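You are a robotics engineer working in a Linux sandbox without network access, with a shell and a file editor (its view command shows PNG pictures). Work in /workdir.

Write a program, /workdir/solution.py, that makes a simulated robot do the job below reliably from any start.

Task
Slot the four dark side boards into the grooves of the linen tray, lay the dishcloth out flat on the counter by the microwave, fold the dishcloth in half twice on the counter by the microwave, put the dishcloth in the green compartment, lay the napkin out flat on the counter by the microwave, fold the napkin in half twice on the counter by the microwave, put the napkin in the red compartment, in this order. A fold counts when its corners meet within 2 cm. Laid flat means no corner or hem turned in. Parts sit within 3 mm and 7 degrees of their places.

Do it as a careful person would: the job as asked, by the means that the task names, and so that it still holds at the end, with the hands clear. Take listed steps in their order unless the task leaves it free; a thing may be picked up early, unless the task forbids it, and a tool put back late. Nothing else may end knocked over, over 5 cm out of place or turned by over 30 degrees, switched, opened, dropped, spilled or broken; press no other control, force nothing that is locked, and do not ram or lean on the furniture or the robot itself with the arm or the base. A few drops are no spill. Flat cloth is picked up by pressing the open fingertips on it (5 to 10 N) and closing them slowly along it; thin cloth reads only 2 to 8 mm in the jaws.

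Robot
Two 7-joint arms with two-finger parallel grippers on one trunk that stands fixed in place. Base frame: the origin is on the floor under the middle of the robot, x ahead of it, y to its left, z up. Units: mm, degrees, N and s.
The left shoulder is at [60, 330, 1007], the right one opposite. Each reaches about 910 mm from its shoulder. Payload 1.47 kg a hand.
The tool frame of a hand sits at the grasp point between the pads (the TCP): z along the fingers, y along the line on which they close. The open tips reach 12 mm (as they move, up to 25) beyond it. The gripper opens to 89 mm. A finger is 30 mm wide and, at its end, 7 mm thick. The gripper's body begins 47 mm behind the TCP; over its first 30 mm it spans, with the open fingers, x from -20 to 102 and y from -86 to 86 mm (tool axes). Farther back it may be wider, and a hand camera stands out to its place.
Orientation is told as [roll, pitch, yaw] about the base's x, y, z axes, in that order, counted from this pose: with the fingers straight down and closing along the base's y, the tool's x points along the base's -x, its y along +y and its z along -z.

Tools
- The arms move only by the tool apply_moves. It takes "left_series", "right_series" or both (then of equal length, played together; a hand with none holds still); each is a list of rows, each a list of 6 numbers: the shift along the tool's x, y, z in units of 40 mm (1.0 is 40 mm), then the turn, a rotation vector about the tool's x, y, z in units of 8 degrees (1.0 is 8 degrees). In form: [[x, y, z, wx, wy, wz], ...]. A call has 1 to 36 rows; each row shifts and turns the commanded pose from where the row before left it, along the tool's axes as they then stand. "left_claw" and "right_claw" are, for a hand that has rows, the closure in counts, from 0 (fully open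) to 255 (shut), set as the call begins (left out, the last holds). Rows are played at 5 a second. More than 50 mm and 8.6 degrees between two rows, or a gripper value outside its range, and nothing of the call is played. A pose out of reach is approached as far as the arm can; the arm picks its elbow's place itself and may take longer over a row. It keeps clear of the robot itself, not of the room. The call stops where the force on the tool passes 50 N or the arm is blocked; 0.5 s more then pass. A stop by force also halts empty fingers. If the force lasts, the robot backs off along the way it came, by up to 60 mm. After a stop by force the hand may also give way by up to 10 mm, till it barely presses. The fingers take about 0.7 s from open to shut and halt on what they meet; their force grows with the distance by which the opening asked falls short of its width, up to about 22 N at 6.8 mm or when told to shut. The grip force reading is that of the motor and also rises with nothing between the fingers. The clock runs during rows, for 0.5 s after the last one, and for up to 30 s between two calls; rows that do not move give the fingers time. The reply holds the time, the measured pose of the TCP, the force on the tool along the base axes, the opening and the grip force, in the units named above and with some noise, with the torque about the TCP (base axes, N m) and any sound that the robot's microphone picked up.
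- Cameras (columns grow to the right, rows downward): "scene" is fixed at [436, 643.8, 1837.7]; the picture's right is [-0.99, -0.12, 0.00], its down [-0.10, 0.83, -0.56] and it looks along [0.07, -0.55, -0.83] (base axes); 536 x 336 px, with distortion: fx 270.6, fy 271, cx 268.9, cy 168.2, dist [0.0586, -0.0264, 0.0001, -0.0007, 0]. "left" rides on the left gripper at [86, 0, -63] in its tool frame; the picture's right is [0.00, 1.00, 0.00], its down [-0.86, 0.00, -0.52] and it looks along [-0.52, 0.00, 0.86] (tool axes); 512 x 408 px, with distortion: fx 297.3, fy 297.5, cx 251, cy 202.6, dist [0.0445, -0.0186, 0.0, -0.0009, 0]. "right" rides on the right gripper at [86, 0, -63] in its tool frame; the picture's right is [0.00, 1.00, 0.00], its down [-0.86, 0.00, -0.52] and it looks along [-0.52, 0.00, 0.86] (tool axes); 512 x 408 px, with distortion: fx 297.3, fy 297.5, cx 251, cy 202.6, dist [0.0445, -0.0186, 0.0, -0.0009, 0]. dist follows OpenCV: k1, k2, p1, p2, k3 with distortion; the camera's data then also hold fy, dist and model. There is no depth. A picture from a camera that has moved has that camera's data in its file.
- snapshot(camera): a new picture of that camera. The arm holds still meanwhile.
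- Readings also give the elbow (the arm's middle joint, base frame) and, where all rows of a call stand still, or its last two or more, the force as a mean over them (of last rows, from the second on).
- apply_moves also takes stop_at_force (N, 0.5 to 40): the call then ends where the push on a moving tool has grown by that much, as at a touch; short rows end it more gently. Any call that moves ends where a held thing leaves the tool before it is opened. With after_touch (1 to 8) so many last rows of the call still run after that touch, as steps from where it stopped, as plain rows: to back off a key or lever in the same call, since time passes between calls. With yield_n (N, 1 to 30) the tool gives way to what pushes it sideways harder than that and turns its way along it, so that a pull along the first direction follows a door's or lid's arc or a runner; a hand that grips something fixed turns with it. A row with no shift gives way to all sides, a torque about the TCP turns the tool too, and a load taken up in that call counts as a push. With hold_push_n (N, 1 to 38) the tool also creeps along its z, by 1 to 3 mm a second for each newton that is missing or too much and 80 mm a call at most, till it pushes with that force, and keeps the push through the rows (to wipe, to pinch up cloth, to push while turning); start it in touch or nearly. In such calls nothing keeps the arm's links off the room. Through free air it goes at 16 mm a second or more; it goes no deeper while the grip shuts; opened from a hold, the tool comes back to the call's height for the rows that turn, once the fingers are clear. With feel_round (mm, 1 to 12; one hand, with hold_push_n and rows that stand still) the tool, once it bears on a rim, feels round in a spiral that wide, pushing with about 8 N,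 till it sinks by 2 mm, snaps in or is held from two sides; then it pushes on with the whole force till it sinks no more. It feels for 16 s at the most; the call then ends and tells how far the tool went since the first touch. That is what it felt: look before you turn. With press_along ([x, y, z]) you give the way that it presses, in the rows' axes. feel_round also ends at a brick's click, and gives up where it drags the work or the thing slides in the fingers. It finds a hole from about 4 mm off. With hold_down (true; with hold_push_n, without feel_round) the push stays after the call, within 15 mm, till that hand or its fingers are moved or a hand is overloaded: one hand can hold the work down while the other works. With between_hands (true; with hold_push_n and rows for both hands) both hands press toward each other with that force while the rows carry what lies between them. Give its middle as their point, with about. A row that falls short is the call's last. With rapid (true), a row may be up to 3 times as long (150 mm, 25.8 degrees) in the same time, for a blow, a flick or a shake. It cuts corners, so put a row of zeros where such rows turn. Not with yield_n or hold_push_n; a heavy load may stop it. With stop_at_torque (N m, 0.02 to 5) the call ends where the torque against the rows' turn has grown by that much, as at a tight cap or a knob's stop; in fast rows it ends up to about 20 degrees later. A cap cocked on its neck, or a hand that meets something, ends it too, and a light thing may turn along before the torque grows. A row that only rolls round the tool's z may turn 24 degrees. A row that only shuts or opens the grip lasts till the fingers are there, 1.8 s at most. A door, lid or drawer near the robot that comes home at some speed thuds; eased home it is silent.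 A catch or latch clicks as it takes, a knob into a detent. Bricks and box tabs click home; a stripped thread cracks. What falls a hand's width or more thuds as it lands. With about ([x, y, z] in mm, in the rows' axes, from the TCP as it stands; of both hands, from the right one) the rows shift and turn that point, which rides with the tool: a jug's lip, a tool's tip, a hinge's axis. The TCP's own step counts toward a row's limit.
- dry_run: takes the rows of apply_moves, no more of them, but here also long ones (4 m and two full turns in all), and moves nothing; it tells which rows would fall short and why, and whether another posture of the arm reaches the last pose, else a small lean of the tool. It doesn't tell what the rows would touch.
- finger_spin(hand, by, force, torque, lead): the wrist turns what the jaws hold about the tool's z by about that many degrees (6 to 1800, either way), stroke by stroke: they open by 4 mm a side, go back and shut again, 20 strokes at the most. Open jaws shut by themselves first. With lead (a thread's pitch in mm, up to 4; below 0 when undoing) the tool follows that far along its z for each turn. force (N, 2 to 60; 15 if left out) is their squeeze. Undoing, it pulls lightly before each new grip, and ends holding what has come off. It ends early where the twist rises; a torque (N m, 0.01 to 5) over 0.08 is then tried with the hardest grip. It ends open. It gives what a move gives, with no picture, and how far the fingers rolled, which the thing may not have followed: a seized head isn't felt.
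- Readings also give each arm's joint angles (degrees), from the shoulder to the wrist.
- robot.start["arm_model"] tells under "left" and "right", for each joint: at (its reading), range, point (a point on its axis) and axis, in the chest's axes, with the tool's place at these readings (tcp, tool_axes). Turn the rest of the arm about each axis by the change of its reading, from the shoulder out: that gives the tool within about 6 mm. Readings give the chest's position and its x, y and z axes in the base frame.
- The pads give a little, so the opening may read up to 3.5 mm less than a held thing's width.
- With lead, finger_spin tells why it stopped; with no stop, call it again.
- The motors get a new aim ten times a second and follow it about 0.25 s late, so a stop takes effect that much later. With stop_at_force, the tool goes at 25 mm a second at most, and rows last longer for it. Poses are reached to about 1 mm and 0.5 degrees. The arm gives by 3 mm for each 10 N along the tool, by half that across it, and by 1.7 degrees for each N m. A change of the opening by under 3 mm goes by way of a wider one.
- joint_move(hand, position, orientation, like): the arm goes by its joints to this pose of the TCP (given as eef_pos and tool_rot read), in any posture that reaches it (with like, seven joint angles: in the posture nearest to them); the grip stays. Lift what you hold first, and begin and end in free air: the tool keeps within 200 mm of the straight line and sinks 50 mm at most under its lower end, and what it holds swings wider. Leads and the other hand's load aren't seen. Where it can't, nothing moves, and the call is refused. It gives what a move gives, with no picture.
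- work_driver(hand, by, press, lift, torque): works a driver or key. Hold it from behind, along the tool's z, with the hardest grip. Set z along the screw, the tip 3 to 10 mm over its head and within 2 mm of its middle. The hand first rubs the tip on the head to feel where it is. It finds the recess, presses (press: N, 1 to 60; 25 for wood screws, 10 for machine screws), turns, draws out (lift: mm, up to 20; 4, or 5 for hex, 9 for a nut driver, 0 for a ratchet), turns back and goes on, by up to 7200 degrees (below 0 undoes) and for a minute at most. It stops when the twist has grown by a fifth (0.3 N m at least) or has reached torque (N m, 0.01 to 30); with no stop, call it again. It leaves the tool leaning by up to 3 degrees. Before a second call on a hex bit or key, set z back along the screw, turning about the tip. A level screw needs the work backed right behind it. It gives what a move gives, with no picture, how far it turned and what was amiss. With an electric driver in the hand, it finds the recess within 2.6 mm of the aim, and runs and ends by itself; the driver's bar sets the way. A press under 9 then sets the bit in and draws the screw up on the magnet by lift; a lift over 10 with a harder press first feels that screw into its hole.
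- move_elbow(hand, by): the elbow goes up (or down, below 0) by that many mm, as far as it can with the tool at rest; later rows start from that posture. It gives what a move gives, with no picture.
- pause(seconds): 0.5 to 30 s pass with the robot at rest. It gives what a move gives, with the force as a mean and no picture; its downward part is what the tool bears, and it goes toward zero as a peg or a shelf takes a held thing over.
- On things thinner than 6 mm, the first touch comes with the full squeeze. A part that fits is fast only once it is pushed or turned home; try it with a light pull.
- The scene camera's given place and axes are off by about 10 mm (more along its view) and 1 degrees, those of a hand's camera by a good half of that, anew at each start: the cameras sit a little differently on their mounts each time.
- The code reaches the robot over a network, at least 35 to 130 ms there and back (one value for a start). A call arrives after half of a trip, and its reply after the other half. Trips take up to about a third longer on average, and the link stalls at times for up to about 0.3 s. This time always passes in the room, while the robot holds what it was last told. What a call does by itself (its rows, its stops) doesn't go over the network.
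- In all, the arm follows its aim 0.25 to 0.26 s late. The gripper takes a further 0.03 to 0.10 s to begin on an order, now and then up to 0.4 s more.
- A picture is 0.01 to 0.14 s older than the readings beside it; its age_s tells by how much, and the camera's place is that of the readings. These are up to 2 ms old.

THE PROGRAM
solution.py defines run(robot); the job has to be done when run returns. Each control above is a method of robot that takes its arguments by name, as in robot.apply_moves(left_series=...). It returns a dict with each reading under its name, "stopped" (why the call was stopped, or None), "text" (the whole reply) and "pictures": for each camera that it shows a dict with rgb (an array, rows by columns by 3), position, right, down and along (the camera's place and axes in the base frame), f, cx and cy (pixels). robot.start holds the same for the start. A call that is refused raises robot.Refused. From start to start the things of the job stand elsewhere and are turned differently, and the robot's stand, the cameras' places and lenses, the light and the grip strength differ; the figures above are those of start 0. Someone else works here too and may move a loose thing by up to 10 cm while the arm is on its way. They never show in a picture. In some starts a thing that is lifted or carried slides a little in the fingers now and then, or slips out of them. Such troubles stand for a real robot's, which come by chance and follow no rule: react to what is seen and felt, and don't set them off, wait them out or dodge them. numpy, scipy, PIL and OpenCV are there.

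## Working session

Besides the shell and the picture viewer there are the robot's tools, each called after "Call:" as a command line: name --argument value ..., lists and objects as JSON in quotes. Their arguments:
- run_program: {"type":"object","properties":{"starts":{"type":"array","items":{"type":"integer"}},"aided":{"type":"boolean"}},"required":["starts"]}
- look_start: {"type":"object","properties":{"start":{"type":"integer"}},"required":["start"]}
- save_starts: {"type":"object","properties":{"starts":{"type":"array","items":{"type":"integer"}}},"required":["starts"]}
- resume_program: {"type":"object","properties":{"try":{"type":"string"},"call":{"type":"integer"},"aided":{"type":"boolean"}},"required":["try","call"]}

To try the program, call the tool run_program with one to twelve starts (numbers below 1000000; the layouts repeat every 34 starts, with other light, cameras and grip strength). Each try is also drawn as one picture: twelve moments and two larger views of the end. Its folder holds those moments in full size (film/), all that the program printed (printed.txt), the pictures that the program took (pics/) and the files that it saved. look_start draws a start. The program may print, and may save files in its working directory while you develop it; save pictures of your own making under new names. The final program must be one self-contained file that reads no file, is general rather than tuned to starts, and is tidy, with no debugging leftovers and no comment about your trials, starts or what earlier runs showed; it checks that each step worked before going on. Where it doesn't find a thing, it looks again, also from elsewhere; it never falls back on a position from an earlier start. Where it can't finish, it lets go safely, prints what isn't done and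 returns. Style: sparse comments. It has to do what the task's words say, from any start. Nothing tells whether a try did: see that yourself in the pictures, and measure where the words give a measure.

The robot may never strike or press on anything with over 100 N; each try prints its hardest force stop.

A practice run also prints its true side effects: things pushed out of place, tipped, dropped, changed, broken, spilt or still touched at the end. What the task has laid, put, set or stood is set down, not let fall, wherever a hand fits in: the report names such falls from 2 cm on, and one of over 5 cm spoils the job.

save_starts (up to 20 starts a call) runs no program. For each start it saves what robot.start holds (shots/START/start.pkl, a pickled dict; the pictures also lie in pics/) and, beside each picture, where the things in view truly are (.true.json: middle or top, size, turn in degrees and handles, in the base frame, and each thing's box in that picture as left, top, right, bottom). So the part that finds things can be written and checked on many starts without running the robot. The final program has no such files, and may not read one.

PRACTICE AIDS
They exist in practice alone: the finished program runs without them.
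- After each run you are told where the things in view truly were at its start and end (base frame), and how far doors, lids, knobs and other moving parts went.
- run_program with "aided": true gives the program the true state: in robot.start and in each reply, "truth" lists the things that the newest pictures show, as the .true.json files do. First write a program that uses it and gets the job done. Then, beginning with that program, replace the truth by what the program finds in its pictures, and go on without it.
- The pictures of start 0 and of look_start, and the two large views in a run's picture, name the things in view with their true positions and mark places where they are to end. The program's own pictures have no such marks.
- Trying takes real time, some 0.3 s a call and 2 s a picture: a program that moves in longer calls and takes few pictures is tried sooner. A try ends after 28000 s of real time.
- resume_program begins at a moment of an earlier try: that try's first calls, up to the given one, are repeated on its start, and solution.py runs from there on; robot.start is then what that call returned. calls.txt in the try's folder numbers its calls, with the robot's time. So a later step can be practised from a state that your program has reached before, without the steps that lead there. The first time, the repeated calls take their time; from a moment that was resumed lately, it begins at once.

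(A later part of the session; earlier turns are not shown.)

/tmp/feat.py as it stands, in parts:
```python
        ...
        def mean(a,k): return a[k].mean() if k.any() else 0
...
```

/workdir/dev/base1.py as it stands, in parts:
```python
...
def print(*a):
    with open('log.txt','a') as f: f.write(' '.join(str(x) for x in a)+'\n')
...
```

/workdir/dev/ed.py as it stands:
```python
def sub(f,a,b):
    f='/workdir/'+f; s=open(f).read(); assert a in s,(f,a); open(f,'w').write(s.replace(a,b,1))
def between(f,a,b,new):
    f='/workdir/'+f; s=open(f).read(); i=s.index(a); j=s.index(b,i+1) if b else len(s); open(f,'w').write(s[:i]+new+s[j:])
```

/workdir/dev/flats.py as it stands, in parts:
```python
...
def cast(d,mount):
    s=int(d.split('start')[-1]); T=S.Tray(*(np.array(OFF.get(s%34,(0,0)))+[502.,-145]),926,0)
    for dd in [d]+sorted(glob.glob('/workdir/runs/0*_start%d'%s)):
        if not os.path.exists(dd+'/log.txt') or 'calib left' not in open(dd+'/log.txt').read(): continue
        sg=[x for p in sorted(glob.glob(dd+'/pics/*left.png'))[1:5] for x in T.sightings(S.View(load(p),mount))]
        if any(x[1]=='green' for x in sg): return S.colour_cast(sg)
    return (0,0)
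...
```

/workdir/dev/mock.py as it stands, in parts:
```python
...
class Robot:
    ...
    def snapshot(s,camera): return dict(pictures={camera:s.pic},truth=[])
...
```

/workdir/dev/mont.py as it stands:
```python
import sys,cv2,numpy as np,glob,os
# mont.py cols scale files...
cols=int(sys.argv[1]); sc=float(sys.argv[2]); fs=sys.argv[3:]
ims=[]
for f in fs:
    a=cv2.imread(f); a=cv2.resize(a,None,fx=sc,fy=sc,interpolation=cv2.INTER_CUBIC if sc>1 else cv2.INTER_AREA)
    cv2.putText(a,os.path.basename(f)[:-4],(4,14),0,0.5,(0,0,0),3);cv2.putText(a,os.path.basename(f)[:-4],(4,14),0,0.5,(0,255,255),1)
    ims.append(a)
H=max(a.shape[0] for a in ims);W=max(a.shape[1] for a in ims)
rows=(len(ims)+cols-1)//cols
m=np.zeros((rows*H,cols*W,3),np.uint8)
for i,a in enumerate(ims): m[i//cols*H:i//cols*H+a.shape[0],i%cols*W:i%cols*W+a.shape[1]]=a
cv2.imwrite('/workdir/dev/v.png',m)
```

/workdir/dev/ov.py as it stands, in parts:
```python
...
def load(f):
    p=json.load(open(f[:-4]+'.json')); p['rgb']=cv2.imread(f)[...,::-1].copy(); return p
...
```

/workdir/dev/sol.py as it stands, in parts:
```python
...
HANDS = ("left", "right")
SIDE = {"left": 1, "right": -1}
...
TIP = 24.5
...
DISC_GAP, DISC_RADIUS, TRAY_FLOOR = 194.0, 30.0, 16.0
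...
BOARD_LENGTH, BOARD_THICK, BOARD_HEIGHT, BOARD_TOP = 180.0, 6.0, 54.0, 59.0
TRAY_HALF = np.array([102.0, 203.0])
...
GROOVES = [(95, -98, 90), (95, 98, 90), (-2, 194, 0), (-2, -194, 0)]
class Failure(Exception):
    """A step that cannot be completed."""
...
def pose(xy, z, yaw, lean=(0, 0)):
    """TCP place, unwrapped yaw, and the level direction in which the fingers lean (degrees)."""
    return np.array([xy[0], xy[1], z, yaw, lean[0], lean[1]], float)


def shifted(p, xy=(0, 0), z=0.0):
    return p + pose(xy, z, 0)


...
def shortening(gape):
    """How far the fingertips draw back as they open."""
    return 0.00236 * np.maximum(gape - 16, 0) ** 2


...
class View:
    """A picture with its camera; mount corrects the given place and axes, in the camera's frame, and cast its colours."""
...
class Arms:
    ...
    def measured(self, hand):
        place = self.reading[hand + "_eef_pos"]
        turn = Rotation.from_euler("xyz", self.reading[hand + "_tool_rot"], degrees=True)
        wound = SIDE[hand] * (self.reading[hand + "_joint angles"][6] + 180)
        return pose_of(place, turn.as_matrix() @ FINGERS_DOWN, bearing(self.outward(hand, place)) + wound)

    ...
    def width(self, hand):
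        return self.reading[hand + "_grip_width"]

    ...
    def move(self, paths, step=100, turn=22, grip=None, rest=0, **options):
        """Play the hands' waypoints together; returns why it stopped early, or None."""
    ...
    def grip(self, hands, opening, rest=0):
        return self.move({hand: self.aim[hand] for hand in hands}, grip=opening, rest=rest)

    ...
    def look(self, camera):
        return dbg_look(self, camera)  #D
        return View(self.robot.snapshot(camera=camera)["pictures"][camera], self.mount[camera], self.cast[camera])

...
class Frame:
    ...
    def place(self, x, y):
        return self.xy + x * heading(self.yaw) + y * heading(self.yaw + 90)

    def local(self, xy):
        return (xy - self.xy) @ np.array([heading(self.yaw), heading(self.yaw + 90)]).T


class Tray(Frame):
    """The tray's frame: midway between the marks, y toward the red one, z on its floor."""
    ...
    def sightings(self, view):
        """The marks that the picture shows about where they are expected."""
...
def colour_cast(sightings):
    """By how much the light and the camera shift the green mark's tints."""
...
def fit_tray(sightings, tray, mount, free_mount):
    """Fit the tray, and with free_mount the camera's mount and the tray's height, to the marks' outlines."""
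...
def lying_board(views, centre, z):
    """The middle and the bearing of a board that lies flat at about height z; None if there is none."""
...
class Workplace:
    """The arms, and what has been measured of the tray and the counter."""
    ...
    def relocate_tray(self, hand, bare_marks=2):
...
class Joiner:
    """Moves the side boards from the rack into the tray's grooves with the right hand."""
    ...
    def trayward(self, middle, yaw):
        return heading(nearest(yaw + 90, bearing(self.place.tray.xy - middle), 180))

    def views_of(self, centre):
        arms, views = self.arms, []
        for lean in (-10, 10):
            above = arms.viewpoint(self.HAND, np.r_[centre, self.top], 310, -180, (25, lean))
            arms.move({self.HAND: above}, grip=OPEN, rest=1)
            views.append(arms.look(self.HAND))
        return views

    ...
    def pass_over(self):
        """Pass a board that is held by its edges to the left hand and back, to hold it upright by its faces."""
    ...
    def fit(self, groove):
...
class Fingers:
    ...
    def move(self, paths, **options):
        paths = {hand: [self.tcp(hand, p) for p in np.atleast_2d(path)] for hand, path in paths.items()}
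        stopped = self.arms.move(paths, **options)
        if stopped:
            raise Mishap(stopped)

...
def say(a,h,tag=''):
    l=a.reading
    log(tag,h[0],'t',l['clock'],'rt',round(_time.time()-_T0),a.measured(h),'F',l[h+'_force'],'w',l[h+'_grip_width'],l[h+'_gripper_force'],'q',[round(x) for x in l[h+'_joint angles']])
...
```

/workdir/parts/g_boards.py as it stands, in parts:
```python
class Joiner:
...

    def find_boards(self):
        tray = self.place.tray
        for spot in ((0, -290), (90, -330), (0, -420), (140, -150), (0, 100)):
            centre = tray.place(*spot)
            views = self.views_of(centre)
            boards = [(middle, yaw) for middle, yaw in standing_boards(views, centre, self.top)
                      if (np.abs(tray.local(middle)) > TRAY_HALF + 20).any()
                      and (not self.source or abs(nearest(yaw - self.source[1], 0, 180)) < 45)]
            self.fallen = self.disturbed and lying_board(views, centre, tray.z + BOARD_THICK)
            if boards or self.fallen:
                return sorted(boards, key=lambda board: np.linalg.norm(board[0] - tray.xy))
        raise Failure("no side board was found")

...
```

View /workdir/dev/v.png

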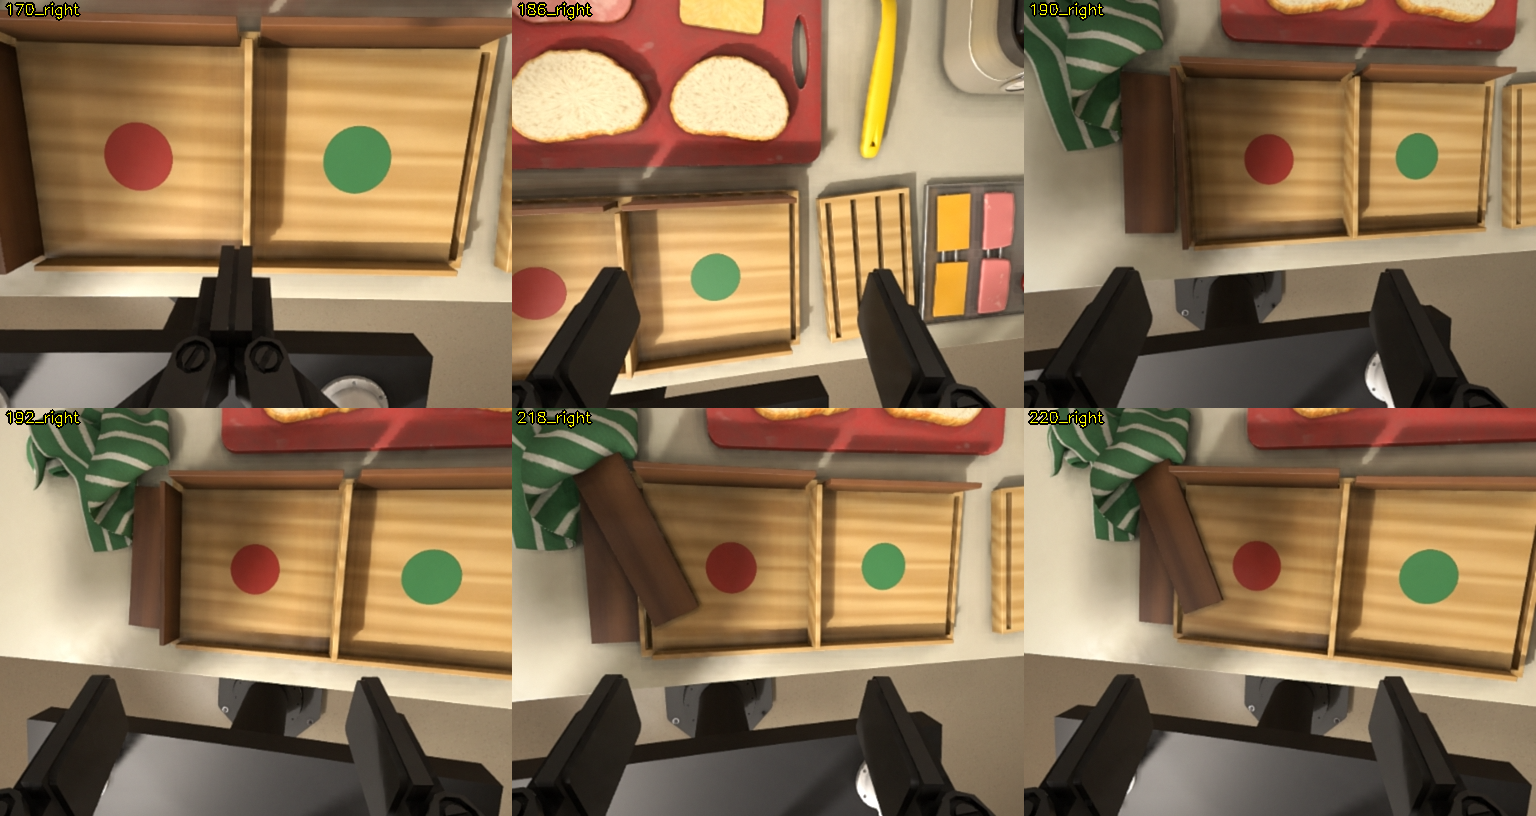

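```bash
cd /workdir && cat parts/a_core.py; cat dev/ed.py
```

```text
"""Build the linen tray, then flatten, fold and stow the dishcloth and the napkin."""
import contextlib
import functools
import itertools

import cv2
import numpy as np
from scipy import ndimage
from scipy.optimize import least_squares
from scipy.spatial.transform import Rotation
from scipy.special import expit

HANDS = ("left", "right")
SIDE = {"left": 1, "right": -1}
OTHER = {"left": "right", "right": "left"}
FINGERS_DOWN = np.diag([-1.0, 1.0, -1.0])
OPEN = 88.7
TIP = 24.5
WRIST_BACK, WRIST_ASIDE, ARM_SPAN = 247.0, 76.0, 636.0

DISC_GAP, DISC_RADIUS, TRAY_FLOOR = 194.0, 30.0, 16.0
GREEN_DISC_TINTS = -0.5, -0.5
BOARD_LENGTH, BOARD_THICK, BOARD_HEIGHT, BOARD_TOP = 180.0, 6.0, 54.0, 59.0
TRAY_HALF = np.array([102.0, 203.0])
CLOTH_SIDES = {"green": 284.0, "red": 296.0}
FLAT_SIDES = {"green": 275.0, "red": 284.5}
CLOTH_SIDE, BITE, OVERHANG = 290.0, 33.0, 20.0
GROOVES = [(95, -98, 90), (95, 98, 90), (-2, 194, 0), (-2, -194, 0)]


class Failure(Exception):
    """A step that cannot be completed."""


class Mishap(Exception):
    """A move that went wrong and can be tried again."""


def unit(v):
    return np.asarray(v, float) / max(np.linalg.norm(v), 1e-9)


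def heading(degrees):
    return np.array([np.cos(np.radians(degrees)), np.sin(np.radians(degrees))])


def bearing(v):
    return np.degrees(np.arctan2(v[1], v[0]))


def nearest(angle, to, period=360):
    return to + (angle - to + period / 2) % period - period / 2


def pose(xy, z, yaw, lean=(0, 0)):
    """TCP place, unwrapped yaw, and the level direction in which the fingers lean (degrees)."""
    return np.array([xy[0], xy[1], z, yaw, lean[0], lean[1]], float)


def shifted(p, xy=(0, 0), z=0.0):
    return p + pose(xy, z, 0)


def lean_matrix(lean):
    return Rotation.from_rotvec([lean[1], -lean[0], 0], degrees=True).as_matrix()


def axes(p):
    return lean_matrix(p[4:]) @ Rotation.from_euler("z", p[3], degrees=True).as_matrix() @ FINGERS_DOWN


def pose_of(place, frame, near_yaw):
    z = frame[:, 2]
    lean = np.degrees(np.arctan2(np.hypot(z[0], z[1]), -z[2])) * unit(z[:2])
    spin = lean_matrix(lean).T @ frame @ FINGERS_DOWN
    return pose(place, place[2], nearest(bearing(spin[:, 0]), near_yaw), lean)


def backed(p, distance):
    return np.r_[p[:3] - distance * axes(p)[:, 2], p[3:]]


def shortening(gape):
    """How far the fingertips draw back as they open."""
    return 0.00236 * np.maximum(gape - 16, 0) ** 2


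def row_between(a, b):
    frame = axes(a)
    turn = Rotation.from_matrix(frame.T @ axes(b)).as_rotvec(degrees=True)
    return np.r_[frame.T @ (b[:3] - a[:3]) / 40, turn / 8].tolist()


class View:
    """A picture with its camera; mount corrects the given place and axes, in the camera's frame, and cast its colours."""

    def __init__(self, picture, mount=(0,) * 6, cast=(0, 0)):
        self.picture, self.cast = picture, cast
        self.rgb = picture["rgb"]
        given = Rotation.from_matrix(np.array([picture[k] for k in ("right", "down", "along")]).T)
        self.origin = np.array(picture["position"]) + given.apply(mount[:3])
        self.frame = (given * Rotation.from_rotvec(mount[3:], degrees=True)).as_matrix()
        self.lens = np.array([[picture["f"], 0, picture["cx"]],
                              [0, picture.get("fy", picture["f"]), picture["cy"]], [0, 0, 1]])
        self.dist = np.array(picture.get("dist", np.zeros(5)), float)

    def rays(self, pixels):
        flat = cv2.undistortPoints(np.asarray(pixels, float).reshape(-1, 1, 2), self.lens, self.dist)[:, 0]
        return np.c_[flat, np.ones(len(flat))] @ self.frame.T

    def on_level(self, pixels, z):
        rays = self.rays(pixels)
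        return self.origin[:2] + rays[:, :2] * ((z - self.origin[2]) / np.minimum(rays[:, 2:], -1e-3))

    def project(self, points):
        local = (np.asarray(points, float) - self.origin) @ self.frame
        depth = np.maximum(local[..., 2], 1e-3)
        x, y = local[..., 0] / depth, local[..., 1] / depth
        r = np.minimum(x * x + y * y, 2.0)
        k1, k2, p1, p2, k3 = self.dist
        gain = 1 + r * (k1 + r * (k2 + r * k3))
        x, y = np.clip(x, -3, 3), np.clip(y, -3, 3)
        u = x * gain + 2 * p1 * x * y + p2 * (r + 2 * x * x)
        v = y * gain + 2 * p2 * x * y + p1 * (r + 2 * y * y)
        return np.stack([u, v], -1) * np.diag(self.lens)[:2] + self.lens[:2, 2]

    def sample(self, image, xy, z, outside=0):
        """Values of an image at the level places xy (rows by columns by 2)."""
        pixels = self.project(np.dstack([xy, np.broadcast_to(z, xy.shape[:2])])).astype(np.float32)
        return cv2.remap(image, pixels, None, cv2.INTER_LINEAR, borderValue=outside)

    def tints(self):
        """Log ratios of red and of blue to green."""
        light = np.log(cv2.GaussianBlur(self.rgb.astype(np.float32), (0, 0), 0.6) + 6)
        return [light[..., channel] - light[..., 1] - cast for channel, cast in zip((0, 2), self.cast)]


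class Arms:
    """Moves the hands through absolute poses and keeps the latest readings."""

    def __init__(self, robot):
        self.robot = robot
        self.reading = robot.start
        self.mount = {hand: np.zeros(6) for hand in HANDS}
        self.cast = {hand: (0, 0) for hand in HANDS}
        chest = np.array(robot.start["chest position"])
        self.shoulder = {hand: chest + robot.start["arm_model"][hand]["point"][0] for hand in HANDS}
        self.aim = {hand: self.measured(hand) for hand in HANDS}
        self.opening = {hand: self.width(hand) for hand in HANDS}

    def measured(self, hand):
        place = self.reading[hand + "_eef_pos"]
        turn = Rotation.from_euler("xyz", self.reading[hand + "_tool_rot"], degrees=True)
        wound = SIDE[hand] * (self.reading[hand + "_joint angles"][6] + 180)
        return pose_of(place, turn.as_matrix() @ FINGERS_DOWN, bearing(self.outward(hand, place)) + wound)

    def sync(self, hands=HANDS):
        """Count the next moves from where the hands really are."""
        self.aim.update({hand: self.measured(hand) for hand in hands})

    def width(self, hand):
        return self.reading[hand + "_grip_width"]

    def force(self, hand):
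        return np.array(self.reading[hand + "_force"])

    def span(self, hand, p):
        """Distance from the shoulder to the wrist that the pose needs."""
        z = axes(p)[:, 2]
        arm = p[:3] - WRIST_BACK * z - self.shoulder[hand]
        return np.hypot(arm @ z, np.linalg.norm(arm - (arm @ z) * z) - WRIST_ASIDE)

    def outward(self, hand, xy):
        return unit(xy[:2] - self.shoulder[hand][:2])

    def reaching(self, hand, p, way=None, most=70):
        """The pose with the least added lean that brings it within reach."""
        if self.span(hand, p) <= ARM_SPAN:
            return p
        way = self.outward(hand, p) if way is None else way
        options = [p + pose((0, 0), 0, 0, way * lean) for lean in range(max(0, int(most - np.linalg.norm(p[4:]))) + 1)]
        return min(options, key=lambda q: max(self.span(hand, q), ARM_SPAN))

    def move(self, paths, step=100, turn=22, grip=None, rest=0, **options):
        """Play the hands' waypoints together; returns why it stopped early, or None."""
        paths = {hand: [self.reaching(hand, p) for p in np.atleast_2d(path)] for hand, path in paths.items()}
        tracks = {hand: [self.aim[hand]] for hand in paths}
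        for leg in range(max(map(len, paths.values()))):
            goals = {hand: path[min(leg, len(path) - 1)] for hand, path in paths.items()}
            gaps = np.array([goals[hand] - tracks[hand][-1] for hand in paths])
            shift = np.linalg.norm(gaps[:, :3], axis=1).max() / (step[leg] if np.ndim(step) else step)
            swing = (np.abs(gaps[:, 3]) + np.linalg.norm(gaps[:, 4:], axis=1)).max() / turn
            count = int(np.ceil(max(shift, swing, 0.5)))
            for hand in paths:
                tracks[hand] += list(np.linspace(tracks[hand][-1], goals[hand], count + 1)[1:])
        for hand, track in tracks.items():
            track += [track[-1]] * rest
            if grip is not None:
                self.opening[hand] = grip
                options[hand + "_claw"] = int(np.clip(round(255 * (1 - grip / OPEN)), 0, 255))
        done, rows = 0, len(track) - 1
        while done < rows:
            parts = {hand: [self.aim[hand]] + track[done + 1:done + 37] for hand, track in tracks.items()}
            stopped = self.play(parts, options)
            if not stopped:
                done += 36
            elif "left the tool" in stopped and all(self.opening[hand] for hand in parts):
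                done += max(1, np.argmin(sum(np.linalg.norm(part[1:] - self.aim[hand], axis=1)
                                             for hand, part in parts.items())))
            else:
                return stopped
        return None

    def play(self, tracks, options):
        series = {hand + "_series": [row_between(a, b) for a, b in zip(track, track[1:])]
                  for hand, track in tracks.items()}
        rows = np.concatenate(list(series.values()))
        if np.linalg.norm(rows[:, :3], axis=1).max() > 1.24 or np.linalg.norm(rows[:, 3:], axis=1).max() > 1.06:
            series["rapid"] = True
        try:
            self.reading = self.robot.apply_moves(**series, **options)
        except self.robot.Refused as refusal:
            log("STOP", refusal)  #D
            return str(refusal)
        stopped = self.reading["stopped"]
        for hand, track in tracks.items():
            now = self.measured(hand)
            gap = np.linalg.norm(now - track[-1]) - 1.2 * np.linalg.norm(self.force(hand))
            if gap > 12 and not self.reading["stopped"]: say(self, hand, "SHORT %s" % track[-1].round().tolist())  #D
            self.aim[hand] = now if gap > 12 or self.reading["stopped"] else track[-1]
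            if gap > 30 and not stopped:
                stopped = "the %s hand fell short" % hand
        if stopped and "as was asked" not in stopped: log("STOP", self.reading["clock"], stopped)  #D
        return stopped

    def grip(self, hands, opening, rest=0):
        return self.move({hand: self.aim[hand] for hand in hands}, grip=opening, rest=rest)

    def untwist(self, hand):
        """Bring an elbow that has wandered sideways back over the arm."""
        joints = self.reading[hand + "_joint angles"]
        if abs(joints[2]) > 30 or joints[5] < 0:
            with contextlib.suppress(self.robot.Refused):
                self.reading = self.robot.joint_move(
                    hand=hand, position=self.reading[hand + "_eef_pos"], orientation=self.reading[hand + "_tool_rot"],
                    like=[0, 0, 0, 90, 0, 90, joints[6]])
                self.aim[hand] = self.measured(hand)
            say(self, hand, "untwisted %s" % [round(q) for q in joints])  #D

    def settle(self, hand, goal, point, within=0.3):
        """Nudge the hand until a point that rides with it is level with where the goal would put it."""
        local = axes(goal).T @ (point - goal[:3])
        for _ in range(4):
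            now = self.measured(hand)
            gap = (point - now[:3] - axes(now) @ local)[:2]
            if np.linalg.norm(gap) < within:
                break
            self.move({hand: shifted(self.aim[hand], gap)})

    def look(self, camera):
        return dbg_look(self, camera)  #D
        return View(self.robot.snapshot(camera=camera)["pictures"][camera], self.mount[camera], self.cast[camera])

    def viewpoint(self, hand, target, distance, yaw, lean, right=0.0, down=-0.15):
        """A reachable pose that shows the target above the fingers in the hand's picture."""
        start = View(self.robot.start["pictures"][hand])
        turn = Rotation.from_euler("xyz", self.robot.start[hand + "_tool_rot"], degrees=True)
        tool = turn.as_matrix() @ FINGERS_DOWN
        sight = tool.T @ (start.origin - self.robot.start[hand + "_eef_pos"]
                          + distance * start.frame @ unit([right, down, 1]))
        options = []
        for extra in range(0, 41, 2):
            p = pose((0, 0), 0, yaw, lean + extra * self.outward(hand, target))
            p[:3] = target - axes(p) @ sight
            options.append(p)
        return min(options, key=lambda q: max(self.span(hand, q), ARM_SPAN - 15))
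def sub(f,a,b):
    f='/workdir/'+f; s=open(f).read(); assert a in s,(f,a); open(f,'w').write(s.replace(a,b,1))
def between(f,a,b,new):
    f='/workdir/'+f; s=open(f).read(); i=s.index(a); j=s.index(b,i+1) if b else len(s); open(f,'w').write(s[:i]+new+s[j:])
```

```bash
cd /workdir && diff runs/077_start573/solution.py solution.py; ls -ld --time-style=full-iso runs/* | awk '{print $6,substr($7,1,8),$9}' | awk '{split($3,a,"_"); k=a[1]; n[k]++; t[k]=$1" "$2; d[k]=$3} END {for (k in n) print k, n[k], t[k], d[k]}' | sort | while read k n d t dir; do echo $k $n $d $t $dir $(head -1 $dir/calls.txt | cut -c1-30) ... $(tail -1 $dir/calls.txt); done
```

```text
1668,1680d1667
< 
< 
< import time
< BEGUN, plain_see = time.time(), Linen.see
< 
< 
< def timed_see(self):
<     if time.time() - BEGUN > 3850 or self.arms.reading["clock"] > 1300:
<         raise Failure("the time is up")
<     return plain_see(self)
< 
< 
< Linen.see = timed_see
runs/003 1 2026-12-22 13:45:58 runs/003_start0 1 1.9 s apply_moves ... 21 19.8 s snapshot
runs/004 1 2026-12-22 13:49:55 runs/004_start0 1 3.1 s apply_moves ... 20 32.6 s snapshot
runs/005 4 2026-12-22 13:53:18 runs/005_start4 1 2.6 s apply_moves ... 21 21.9 s snapshot
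runs/006 2 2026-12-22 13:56:18 runs/006_start1 1 3.4 s apply_moves ... 21 39.9 s snapshot
runs/007 4 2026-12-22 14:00:20 runs/007_start33 1 2.1 s apply_moves ... 50 50.3 s apply_moves
runs/008 4 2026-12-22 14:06:03 runs/008_start33 1 3.2 s apply_moves ... 25 16.3 s snapshot
runs/009 1 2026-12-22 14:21:11 runs/009_start3 1 2.5 s apply_moves ... 118 160.3 s snapshot
runs/010 2 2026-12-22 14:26:53 runs/010_start3 1 2.5 s apply_moves ... 72 84.4 s apply_moves
runs/011 6 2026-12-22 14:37:03 runs/011_start5 1 2.4 s apply_moves ... 59 60.2 s apply_moves
runs/012 6 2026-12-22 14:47:54 runs/012_start9 1 2.5 s apply_moves ... 55 74.5 s snapshot
runs/013 6 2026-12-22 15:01:18 runs/013_start9 1 2.5 s apply_moves ... 107 185.1 s apply_moves
runs/014 1 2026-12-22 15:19:56 runs/014_start4 1 2.6 s apply_moves ... 202 322.0 s apply_moves
runs/015 1 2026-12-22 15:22:21 runs/015_start4 1 2.6 s apply_moves ... 78 102.2 s snapshot
runs/016 1 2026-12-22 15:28:06 runs/016_start4 1 2.6 s apply_moves ... 132 175.8 s snapshot
runs/017 1 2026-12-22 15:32:27 runs/017_start4 1 2.6 s apply_moves ... 132 161.5 s snapshot
runs/018 1 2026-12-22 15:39:16 runs/018_start4 1 2.6 s apply_moves ... 116 144.0 s snapshot
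runs/019 1 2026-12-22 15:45:38 runs/019_start4 1 2.6 s apply_moves ... 109 146.4 s snapshot
runs/020 1 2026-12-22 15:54:06 runs/020_start4 1 2.6 s apply_moves ... 139 180.1 s snapshot
runs/021 1 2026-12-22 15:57:35 runs/021_start4 1 2.6 s apply_moves ... 134 177.4 s snapshot
runs/022 1 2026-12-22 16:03:28 runs/022_start4 1 2.6 s apply_moves ... 130 171.0 s snapshot
runs/023 1 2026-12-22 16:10:08 runs/023_start4 1 2.6 s apply_moves ... 130 180.5 s snapshot
runs/024 4 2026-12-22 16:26:46 runs/024_start5 1 2.5 s apply_moves ... 160 259.7 s apply_moves
runs/025 1 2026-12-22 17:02:27 runs/025_start0 1 2.7 s apply_moves ... 162 311.3 s snapshot
runs/026 1 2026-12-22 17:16:21 runs/026_start3 1 2.7 s apply_moves ... 94 148.1 s snapshot
runs/027 1 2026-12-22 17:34:05 runs/027_start3 1 2.7 s apply_moves ... 113 174.0 s snapshot
runs/028 1 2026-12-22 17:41:31 runs/028_start3 1 2.7 s apply_moves ... 123 177.5 s snapshot
runs/029 1 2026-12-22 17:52:21 runs/029_start3 1 2.7 s apply_moves ... 123 186.9 s snapshot
runs/030 1 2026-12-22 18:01:02 runs/030_start3 1 2.7 s apply_moves ... 110 160.0 s apply_moves
runs/031 1 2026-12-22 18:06:58 runs/031_start3 1 2.7 s apply_moves ... 135 198.6 s snapshot
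runs/032 1 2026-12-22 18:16:27 runs/032_start3 1 2.7 s apply_moves ... 137 205.1 s snapshot
runs/033 1 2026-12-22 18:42:38 runs/033_start3 1 2.7 s apply_moves ... 66 84.1 s snapshot
runs/034 1 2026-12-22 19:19:34 runs/034_start3 1 2.7 s apply_moves ... 371 512.7 s apply_moves
runs/035 1 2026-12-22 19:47:37 runs/035_start3 1 2.7 s apply_moves ... 145 218.5 s snapshot
runs/036 8 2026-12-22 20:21:02 runs/036_start9 1 2.5 s apply_moves ... 243 308.4 s apply_moves
runs/037 8 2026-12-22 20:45:00 runs/037_start9 1 2.5 s apply_moves ... 143 227.9 s apply_moves
runs/038 1 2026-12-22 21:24:24 runs/038_start0 1 2.4 s apply_moves ... 71 5.7 s dry_run
runs/039 1 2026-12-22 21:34:51 runs/039_start33 1 2.5 s apply_moves ... 94 145.4 s snapshot
runs/040 1 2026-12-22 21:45:56 runs/040_start33 1 2.5 s apply_moves ... 132 215.4 s snapshot
runs/041 1 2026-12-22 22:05:31 runs/041_start33 1 2.5 s apply_moves ... 142 203.3 s apply_moves
runs/042 8 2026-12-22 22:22:55 runs/042_start9 1 2.5 s apply_moves ... 157 196.2 s apply_moves
runs/043 8 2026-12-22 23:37:10 runs/043_start67 1 2.4 s apply_moves ... 361 571.5 s snapshot
runs/044 1 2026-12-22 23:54:04 runs/044_start33 1 2.5 s apply_moves ... 130 207.2 s snapshot
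runs/045 12 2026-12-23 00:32:20 runs/045_start7 1 2.6 s apply_moves ... 321 531.8 s snapshot
runs/046 5 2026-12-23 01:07:15 runs/046_start7 1 2.5 s apply_moves ... 4 9.7 s apply_moves
runs/047 3 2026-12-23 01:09:30 runs/047_start33 1 2.4 s apply_moves ... 5 9.7 s snapshot
runs/048 2 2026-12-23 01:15:28 runs/048_start33 1 3.1 s apply_moves ... 24 55.7 s snapshot
runs/049 12 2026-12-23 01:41:11 runs/049_start7 1 2.6 s apply_moves ... 251 391.8 s apply_moves
runs/050 5 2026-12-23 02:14:45 runs/050_start7 1 2.5 s apply_moves ... 25 52.3 s snapshot
runs/051 12 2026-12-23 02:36:57 runs/051_start7 1 2.5 s apply_moves ... 162 276.8 s snapshot
runs/052 12 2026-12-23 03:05:46 runs/052_start7 1 2.5 s apply_moves ... 205 336.7 s snapshot
runs/053 12 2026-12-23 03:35:42 runs/053_start7 1 2.5 s apply_moves ... 177 282.7 s snapshot
runs/054 12 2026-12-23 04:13:34 runs/054_start7 1 2.5 s apply_moves ... 289 477.7 s apply_moves
runs/055 1 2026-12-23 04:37:16 runs/055_start34 1 2.7 s apply_moves ... 226 365.7 s apply_moves
runs/056 12 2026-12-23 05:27:00 runs/056_start98 1 3.2 s apply_moves ... 564 909.4 s apply_moves
runs/057 1 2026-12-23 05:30:48 runs/057_start84 1 2.7 s apply_moves ... 42 39.7 s snapshot
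runs/058 1 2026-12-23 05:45:32 runs/058_start35 1 2.4 s apply_moves ... 131 213.6 s snapshot
runs/059 1 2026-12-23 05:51:01 runs/059_start35 1 2.4 s apply_moves ... 134 217.1 s snapshot
runs/060 1 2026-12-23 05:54:25 runs/060_start35 1 2.4 s apply_moves ... 132 216.1 s snapshot
runs/061 1 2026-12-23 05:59:25 runs/061_start35 1 2.4 s apply_moves ... 123 198.6 s snapshot
runs/062 1 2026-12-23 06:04:10 runs/062_start35 1 2.4 s apply_moves ... 130 222.0 s snapshot
runs/063 12 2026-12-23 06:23:47 runs/063_start7 1 2.5 s apply_moves ... 182 314.4 s snapshot
runs/064 12 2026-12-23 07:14:56 runs/064_start135 1 3.2 s apply_moves ... 463 717.5 s snapshot
runs/066 12 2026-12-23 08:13:36 runs/066_start339 1 2.6 s apply_moves ... 464 725.0 s snapshot
runs/067 12 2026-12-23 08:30:30 runs/067_start7 1 2.5 s apply_moves ... 100 136.1 s snapshot
runs/068 1 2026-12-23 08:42:36 runs/068_start310 1 3.2 s apply_moves ... 156 213.0 s apply_moves
runs/069 1 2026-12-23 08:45:53 runs/069_start84 1 2.7 s apply_moves ... 82 102.6 s apply_moves
runs/070 1 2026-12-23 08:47:18 runs/070_start84 1 2.7 s apply_moves ... 52 55.7 s apply_moves
runs/071 1 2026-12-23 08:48:44 runs/071_start84 1 2.7 s apply_moves ... 54 58.7 s apply_moves
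runs/072 1 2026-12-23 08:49:57 runs/072_start84 1 2.7 s apply_moves ... 48 60.2 s snapshot
runs/073 1 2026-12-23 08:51:50 runs/073_start84 1 2.7 s apply_moves ... 61 82.5 s apply_moves
runs/074 12 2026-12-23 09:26:54 runs/074_start441 1 2.7 s apply_moves ... 488 740.5 s apply_moves
runs/075 12 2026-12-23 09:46:02 runs/075_start7 1 2.5 s apply_moves ... 118 202.6 s snapshot
runs/076 12 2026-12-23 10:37:13 runs/076_start528 1 2.6 s apply_moves ... 520 807.7 s apply_moves
runs/077 12 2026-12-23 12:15:59 runs/077_start593 1 3.2 s apply_moves ... 440 683.8 s apply_moves
```

```bash
cd /workdir && python3 dev/mont.py 2 1.0 $(ls runs/077_start566/film/* | tail -1) $(ls runs/077_start566/pics/*left.png runs/077_start566/pics/*right.png | sort | tail -1) $(ls runs/077_start564/film/* | tail -1) $(ls runs/077_start564/pics/*left.png runs/077_start564/pics/*right.png | sort | tail -1); cat dev/mk.sh dev/res.sh dev/recal.py | head -90
```

```text
#!/bin/bash
# mk.sh tailfile
cd /workdir; cat parts/[a-y]_*.py dev/dbg.py > dev/sol.py; cat dev/sol.py "$1" > solution.py; python3 -m py_compile solution.py
#!/bin/bash
# res.sh tail rundir : build with the calibration of that run inlined
cd /workdir; python3 - "$2" > /tmp/cal.py <<'P'
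import pickle,sys
m,T=pickle.load(open('runs/'+sys.argv[1]+'/cal.pkl','rb'))
print('''def resumed(robot):
    w=Workplace(robot); w.arms.mount={h:np.array(v) for h,v in %r.items()}; w.tray=Tray(%f,%f,%f,%f); w.counter=w.tray.z-16
    _pickle.dump((w.arms.mount,vars(w.tray)),open('cal.pkl','wb'))
    w.table=Frame(*w.tray.place(-145,415),w.counter,w.tray.yaw); w.left_edge=230
    return w
_Arms=Arms
class Arms(_Arms):
    def __init__(s,robot):
        robot.start.setdefault('pictures',{})
        for h in HANDS: robot.start['pictures'][h]=robot.snapshot(camera=h)['pictures'][h]
        robot.start.setdefault('arm_model',{h:{'point':[[60,330*SIDE[h],0]]} for h in HANDS})
        _Arms.__init__(s,robot)
'''%({h:v.tolist() for h,v in m.items()},*T['xy'],T['z'],T['yaw']))
P
cat /tmp/cal.py "$1" > /tmp/tail.py; dev/mk.sh /tmp/tail.py
import sys,pickle; sys.path.insert(0,'/workdir/dev')
from ov import *
def cal(r,s):
    d='runs/%s_start%d'%(r,s); cache='dev/recal_%s_%d.pkl'%(r,s)
    if os.path.exists(cache): return pickle.load(open(cache,'rb'))
    fs=sorted(glob.glob(d+'/pics/*.png'),key=lambda f:int(os.path.basename(f).split('_')[0]))
    fs=[f for f in fs if not os.path.basename(f).startswith('000')]
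    o=offs(s); tray=S.Tray(502+o[0],-145+o[1],926,0); out={}
    for hand in S.HANDS:
        ps=[load(f) for f in fs if hand in f][:6] if 0 else [load(f) for f in [f for f in fs if hand in f][:6]]
        sg=sum((tray.sightings(S.View(p)) for p in ps),[])
        t,m,mis=S.fit_tray(sg,tray,np.zeros(6),True); out[hand]=(t.z,m,S.colour_cast(sg))
    counter=(out['left'][0]+out['right'][0])/2-16
    v=S.View(load([f for f in fs if 'left' in f][:7][-1]),*out['left'][1:])
    front=S.counter_edge(v,counter,tray.place(0,420),0,np.arange(-300.0,-20),np.arange(-150.0,150,2))
    out['counter']=counter; out['front']=front
    pickle.dump(out,open(cache,'wb')); return out
if __name__=='__main__':
  for s in map(int,sys.argv[2:]):
    c=cal(sys.argv[1],s); print(s,'counter %.1f (l %.1f r %.1f)'%(c['counter'],c['left'][0]-16,c['right'][0]-16),'front',np.round(c['front'][0]-offs(s),1),c['front'][1],np.round(c['left'][1],1))
```

View /workdir/dev/v.png

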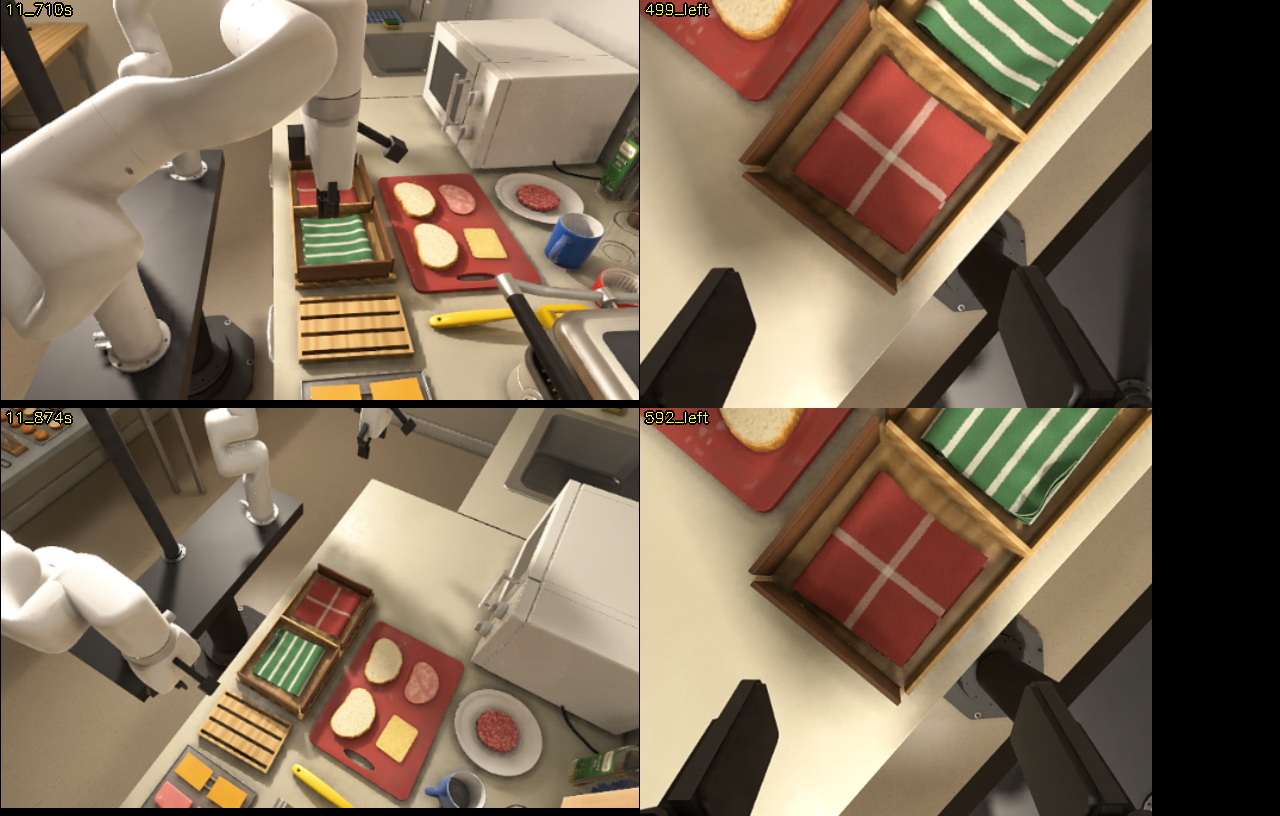

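```bash
cd /workdir && cp -r parts dev/parts_v2 && python3 - <<'P'
import sys; sys.path.insert(0,'dev')
from ed import *
between('parts/g_boards.py','    def retrieve(self, xy):','    def pass_over(self):','''    def beyond_tray(self, xy):
        return (np.abs(self.place.tray.local(xy)) - TRAY_HALF).max()

    def retrieve(self, xy):
        """If the board that slipped out near xy lies in or by the tray, pick it up before another one walls it in."""
        self.disturbed, self.grasp = True, self.GRASP.copy()
        for _ in range(2):
            fallen = lying_board(self.views_of(xy), xy, self.place.tray.z + BOARD_THICK)
            if not fallen or self.beyond_tray(fallen[0]) > 60 or self.pick_flat(*fallen) and self.pass_over():
                return

    def slide_clear(self, middle, yaw):
        """Draw a fallen board away from the tray's rim till a finger fits in between; returns its new middle."""
        arms, hand = self.arms, self.HAND
        away = (self.beyond_tray(middle) - 48) * self.trayward(middle, yaw)
        touching = pose(middle, self.place.counter + BOARD_THICK + TIP, yaw - 180)
        arms.move({hand: [shifted(touching, z=z) for z in (110, 60)]}, step=[80, 30], grip=0, rest=1)
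        arms.move({hand: shifted(touching, z=-6)}, step=4, stop_at_force=3)
        say(arms, hand, "slide touch")  #D
        if arms.measured(hand)[2] < touching[2] + 20:
            arms.move({hand: shifted(arms.aim[hand], away)}, step=3, hold_push_n=6)
            say(arms, hand, "slide done")  #D
            middle = middle + away
        arms.move({hand: shifted(arms.aim[hand], z=60)}, step=30)
        return middle

    def pick_flat(self, middle, yaw):
        """Take a fallen board by its long edges."""
        arms, hand = self.arms, self.HAND
        if 0 < self.beyond_tray(middle) < 44:
            middle = self.slide_clear(middle, yaw)
        flat = pose(middle, self.place.counter + 12, yaw - 180)
        arms.move({hand: [shifted(flat, z=z) for z in (120, 70)]}, step=[80, 30], grip=72, rest=1)
        arms.look(hand)  #D
        arms.move({hand: flat}, step=4, stop_at_force=3)
        say(arms, hand, "flat touch")  #D
        if arms.measured(hand)[2] < flat[2] + TRAY_FLOOR + 20:
            arms.move({hand: shifted(arms.aim[hand], z=shortening(72) - shortening(BOARD_HEIGHT))})
            arms.grip([hand], 0)
        arms.move({hand: shifted(flat, z=150)}, step=20)
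        say(arms, hand, "flat up")  #D
        return abs(arms.width(hand) - BOARD_HEIGHT) < 6

''')
P
cat parts/[a-y]_*.py dev/dbg.py > dev/sol.py
python3 - <<'P' 
import sys,pickle; sys.path.insert(0,'/workdir/dev')
from ov import *
d='runs/077_start573'
fs=sorted(glob.glob(d+'/pics/*.png')); fs=[f for f in fs if not os.path.basename(f).startswith('000')]
tray=S.Tray(502,-145,926,0); mount={}; cast={}; zs=[]
for hand in S.HANDS:
    ps=[load(f) for f in [f for f in fs if hand in f][:6]]
    sg=sum((tray.sightings(S.View(p)) for p in ps),[])
    t,m,mis=S.fit_tray(sg,tray,np.zeros(6),True); mount[hand]=m.tolist(); cast[hand]=S.colour_cast(sg); zs.append(t.z); print(hand,len(sg),mis,t.xy,t.z,t.yaw)
V=lambda n:S.View(load(d+'/pics/%03d_right.png'%n),np.array(mount['right']),cast['right'])
t=S.fit_tray(t.sightings(V(109)),t,np.array(mount['right']),False)[0]; print(t.xy,t.yaw)
c=t.place(0,194)
f=S.lying_board([V(129),V(131)],c,t.z+6); print(f, f and (np.abs(t.local(f[0]))-S.TRAY_HALF))
f=S.lying_board([V(129),V(131)],c,t.z-10); print(f, f and (np.abs(t.local(f[0]))-S.TRAY_HALF))
open('/tmp/tail.py','w').write('''
import time as _t
_Arms=Arms
_B=_t.time()
class Arms(_Arms):
    def __init__(s,robot):
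        robot.start.setdefault('pictures',{})
        for h in HANDS: robot.start['pictures'][h]=robot.snapshot(camera=h)['pictures'][h]
        robot.start.setdefault('arm_model',{h:{'point':[[60,330*SIDE[h],0]]} for h in HANDS})
        _Arms.__init__(s,robot)
    def play(s,*a):
        if _t.time()-_B>400: raise Failure("test time is up")
        return _Arms.play(s,*a)
def run(robot):
    w=Workplace(robot); w.arms.mount={h:np.array(v) for h,v in %r.items()}; w.arms.cast=%r
    w.tray=Tray(%f,%f,%f,%f); w.counter=%f
    j=Joiner(w)
    try:
        j.retrieve(w.arms.measured("right")[:2])
        for groove in GROOVES[2:]:
            j.fit(groove); w.relocate_tray("right")
        print("boards done")
    except Failure as e:
        print("FAIL",e)
'''%(mount,cast,*t.xy,t.z,t.yaw,np.mean(zs)-16))
P
dev/mk.sh /tmp/tail.py; grep -h "flat touch" runs/0*/printed.txt | head; cat dev/dbg.py | head -40
```

```text
left 11 0.18174888176039147 [ 504.95705415 -144.99765331] 925.6197515615867 -0.004342428272748884
right 12 0.18320405576665744 [ 504.01485914 -144.05316032] 926.3374718984004 0.07153368372489195
[ 504.12965458 -144.83947571] 0.007168051945000913
None None
(array([511.24487305,  89.75123596]), -3.8140716552734375) [-94.85543286  31.58981968]


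import time as _time, pickle as _pickle
_T0=_time.time(); _S={'tiles':[],'calls':0}
def log(*a):
    with open('log.txt','a') as f: f.write(' '.join(str(np.round(x,1).tolist()) if isinstance(x,np.ndarray) else (f'{x:.2f}' if isinstance(x,float) else str(x)) for x in a)+'\n')
def say(a,h,tag=''):
    l=a.reading
    log(tag,h[0],'t',l['clock'],'rt',round(_time.time()-_T0),a.measured(h),'F',l[h+'_force'],'w',l[h+'_grip_width'],l[h+'_gripper_force'],'q',[round(x) for x in l[h+'_joint angles']])
def which(robot):
    p=robot.start['pictures']['scene']['position'][0]
    T={0:436,1:427.6,2:1085.6,4:776.3,6:1123.1,9:685.9,16:1131.3,21:944.0,24:1114.7,26:1128.9,27:476.8,31:317.7}
    return min(T,key=lambda k:abs(T[k]-p))
def run(robot):
    import traceback
    try: trial(robot)
    except Exception: log(traceback.format_exc()[-600:])
def dbg_look(a,cam):
    r=a.robot.snapshot(camera=cam); v=View(r['pictures'][cam],a.mount[cam],a.cast[cam]); _S['view']=v; _S['truth']=r.get('truth',[]); _S['t']=r.get('clock',a.reading['clock'])
    return v
def true_cloth(colour):
    for t in _S['truth']:
        if t['name']==('dishcloth' if colour=='green' else 'napkin'): return t
def gaps(t):
    c=np.array(t['own_corners']); d=np.linalg.norm(c[:,None]-c,axis=2)
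    if d.max()<90: return 'GAP4 %d'%d.max()
    s=np.sort(d[np.triu_indices(4,1)])
    return 'GAP2 %d %d'%(s[0],s[1]) if s[1]<70 and s[2]>200 else ''
def tile(c,outs,marks=(),grid=None,z=2):
    g=(c.grid if grid is None else grid)[::-1,::-1]; v=_S['view']; im=v.sample(v.rgb,g,c.place.counter+z).copy()
    e0=g[1,0]-g[0,0]; e1=g[0,1]-g[0,0]
    px=lambda p:(int(round((p[:2]-g[0,0])@e1/(e1@e1))),int(round((p[:2]-g[0,0])@e0/(e0@e0))))
    for q in outs:
        for k in q.corners[:5]:
            if k.score>0.03: cv2.line(im,px(k.xy),px(k.xy+20*k.inward),(0,255,255),2); cv2.putText(im,'%d'%(100*k.score),px(k.xy-14*k.inward),0,0.6,(0,0,255),2)
    t=true_cloth(c.colour)
    for k in (t['own_corners'] if t else []): cv2.circle(im,px(np.array(k)),4,(255,255,0),-1)
    for m in marks: cv2.drawMarker(im,px(np.array(m)),(255,0,255),0,14,2)
    _S['tiles'].append(im); _S['px']=px; flush()
def flush(): cv2.imwrite('tile%02d.jpg'%len(_S['tiles']),_S['tiles'][-1][...,::-1])
```

```bash
cd /workdir && python3 - <<'P'
import sys; sys.path.insert(0,'dev')
from ed import *
f='parts/g_boards.py'
sub(f,'''    def find_boards(self):''','''    def fallen_board(self, views, centre):
        return (lying_board(views, centre, self.place.tray.z + BOARD_THICK)
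                or lying_board(views, centre, self.place.counter + BOARD_THICK))

    def find_boards(self):''')
sub(f,'self.disturbed and lying_board(views, centre, tray.z + BOARD_THICK)','self.disturbed and self.fallen_board(views, centre)')
sub(f,'lying_board(self.views_of(xy), xy, self.place.tray.z + BOARD_THICK)','self.fallen_board(self.views_of(xy), xy)')
P
dev/mk.sh /tmp/tail.py && tail -28 solution.py
```

```text
    a=f.arms
    if tag not in('shut','laid','lifted','slid') and not _S.get('watch'): return
    v=a.look('left'); _S['w']=_S.get('w',0)+1; im=v.rgb[...,::-1].copy(); cv2.putText(im,tag,(5,45),0,0.8,(255,0,255),2); cv2.imwrite('w%02d.jpg'%_S['w'],im)
    t=true_cloth(_S['colour']); log('  w',tag,t and np.array(t['own_corners']).astype(int).tolist(),[a.width(h) for h in HANDS],[a.force(h).round().astype(int).tolist() for h in HANDS],[round(float(np.linalg.norm(a.measured(h)-a.aim[h]))) for h in HANDS]); keep(_S['c'],tag)

import time as _t
_Arms=Arms
_B=_t.time()
class Arms(_Arms):
    def __init__(s,robot):
        robot.start.setdefault('pictures',{})
        for h in HANDS: robot.start['pictures'][h]=robot.snapshot(camera=h)['pictures'][h]
        robot.start.setdefault('arm_model',{h:{'point':[[60,330*SIDE[h],0]]} for h in HANDS})
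        _Arms.__init__(s,robot)
    def play(s,*a):
        if _t.time()-_B>400: raise Failure("test time is up")
        return _Arms.play(s,*a)
def run(robot):
    w=Workplace(robot); w.arms.mount={h:np.array(v) for h,v in {'left': [-4.980785189465505, -2.5290738605489045, -3.0507119898497175, -0.21400720162248624, -0.19946235706736606, -0.18435523060360168], 'right': [5.121472621121049, -2.0367500128823806, -9.011441899615038, -0.7805006712458842, 0.015453469408562882, -0.5117553584195508]}.items()}; w.arms.cast={'left': [-0.03553581237792969, 0.00010728836059570312], 'right': [0.0023984909057617188, 0.013410568237304688]}
    w.tray=Tray(504.129655,-144.839476,926.337472,0.007168); w.counter=909.978612
    j=Joiner(w)
    try:
        j.retrieve(w.arms.measured("right")[:2])
        for groove in GROOVES[2:]:
            j.fit(groove); w.relocate_tray("right")
        print("boards done")
    except Failure as e:
        print("FAIL",e)
```

Call:
resume_program --try "077_start573" --call 106

```text
start 573: the program ran to its end; ended at 228 s after 72 calls; force stops 0; side effects: none; picture: runs/078_start573/film.png
truly, at the start (base frame, mm): side board middle [498.0, -393.0, 942.0], turned 5.0 degrees; side board middle [501.0, -427.0, 942.0], turned 5.0 degrees; side board middle [503.0, -461.0, 942.0], turned 5.0 degrees; side board middle [506.0, -495.0, 942.0], turned 5.0 degrees; dishcloth middle [631.0, 150.0, 929.0], its own corners [[591.0, 243.0, 929.0], [699.0, 179.0, 911.0], [693.0, 146.0, 920.0], [516.0, 171.0, 911.0]], 26% lying open; counter by the microwave top [630.0, 250.0, 910.0], turned -90.0 degrees; green compartment top [502.0, -242.0, 926.0], turned -90.0 degrees; napkin middle [775.0, 393.0, 933.0], its own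 corners [[786.0, 369.0, 911.0], [751.0, 288.0, 913.0], [796.0, 324.0, 911.0], [776.0, 477.0, 911.0]], 20% lying open; red compartment top [502.0, -48.0, 926.0], turned -90.0 degrees; linen tray middle [505.0, -145.0, 933.0], turned -90.0 degrees; slotted rack middle [502.0, -444.0, 918.0], turned -85.0 degrees
truly, at the end (base frame, mm): side board middle [600.0, -244.0, 942.0], turned 90.0 degrees; side board middle [501.0, -430.0, 942.0], turned 5.0 degrees; side board middle [599.0, -48.0, 942.0], turned 90.0 degrees; side board middle [502.0, 49.0, 942.0], turned 180.0 degrees; dishcloth middle [624.0, 154.0, 925.0], its own corners [[597.0, 240.0, 911.0], [699.0, 176.0, 911.0], [702.0, 135.0, 915.0], [492.0, 168.0, 911.0]], 28% lying open; counter by the microwave top [630.0, 250.0, 910.0], turned -90.0 degrees; green compartment top [502.0, -243.0, 926.0], turned -90.0 degrees; napkin middle [775.0, 393.0, 933.0], its own corners [[786.0, 369.0, 911.0], [751.0, 288.0, 913.0], [796.0, 324.0, 911.0], [776.0, 477.0, 911.0]], 20% lying open; red compartment top [502.0, -49.0, 926.0], turned -90.0 degrees; slotted rack middle [502.0, -447.0, 918.0], turned -85.0 degrees; cheddar strip middle [457.0, -572.0, 920.0], turned -2.0 degrees; cheddar strip middle [553.0, -572.0, 920.0], turned 2.0 degrees; ham strip middle [457.0, -644.0, 921.0], turned -2.0 degrees; ham strip middle [553.0, -644.0, 921.0], turned 2.0 degrees; filling tray middle [505.0, -680.0, 914.0], turned -90.0 degrees; tomato slice middle [457.0, -716.0, 921.0], turned -2.0 degrees
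truly, parts that move: microwave power dial turns from 0 (shut) to 180 (open) degrees: 180 at the start, 180 to 180 on the way, 180 at the end; middle cabinet drawer slides from 0 (shut) to 475 (open) mm: 0 at the start, 0 to 0 on the way, 0 at the end; microwave timer dial turns from 0 (shut) to 300 (open) degrees: 0 at the start, 0 to 0 on the way, 0 at the end; left cabinet drawer slides from 0 (shut) to 475 (open) mm: 0 at the start, 0 to 0 on the way, 0 at the end; microwave door turns from 0 (shut) to 100 (open) degrees: 0 at the start, 0 to 0 on the way, 0 at the end
FAIL test time is up
```

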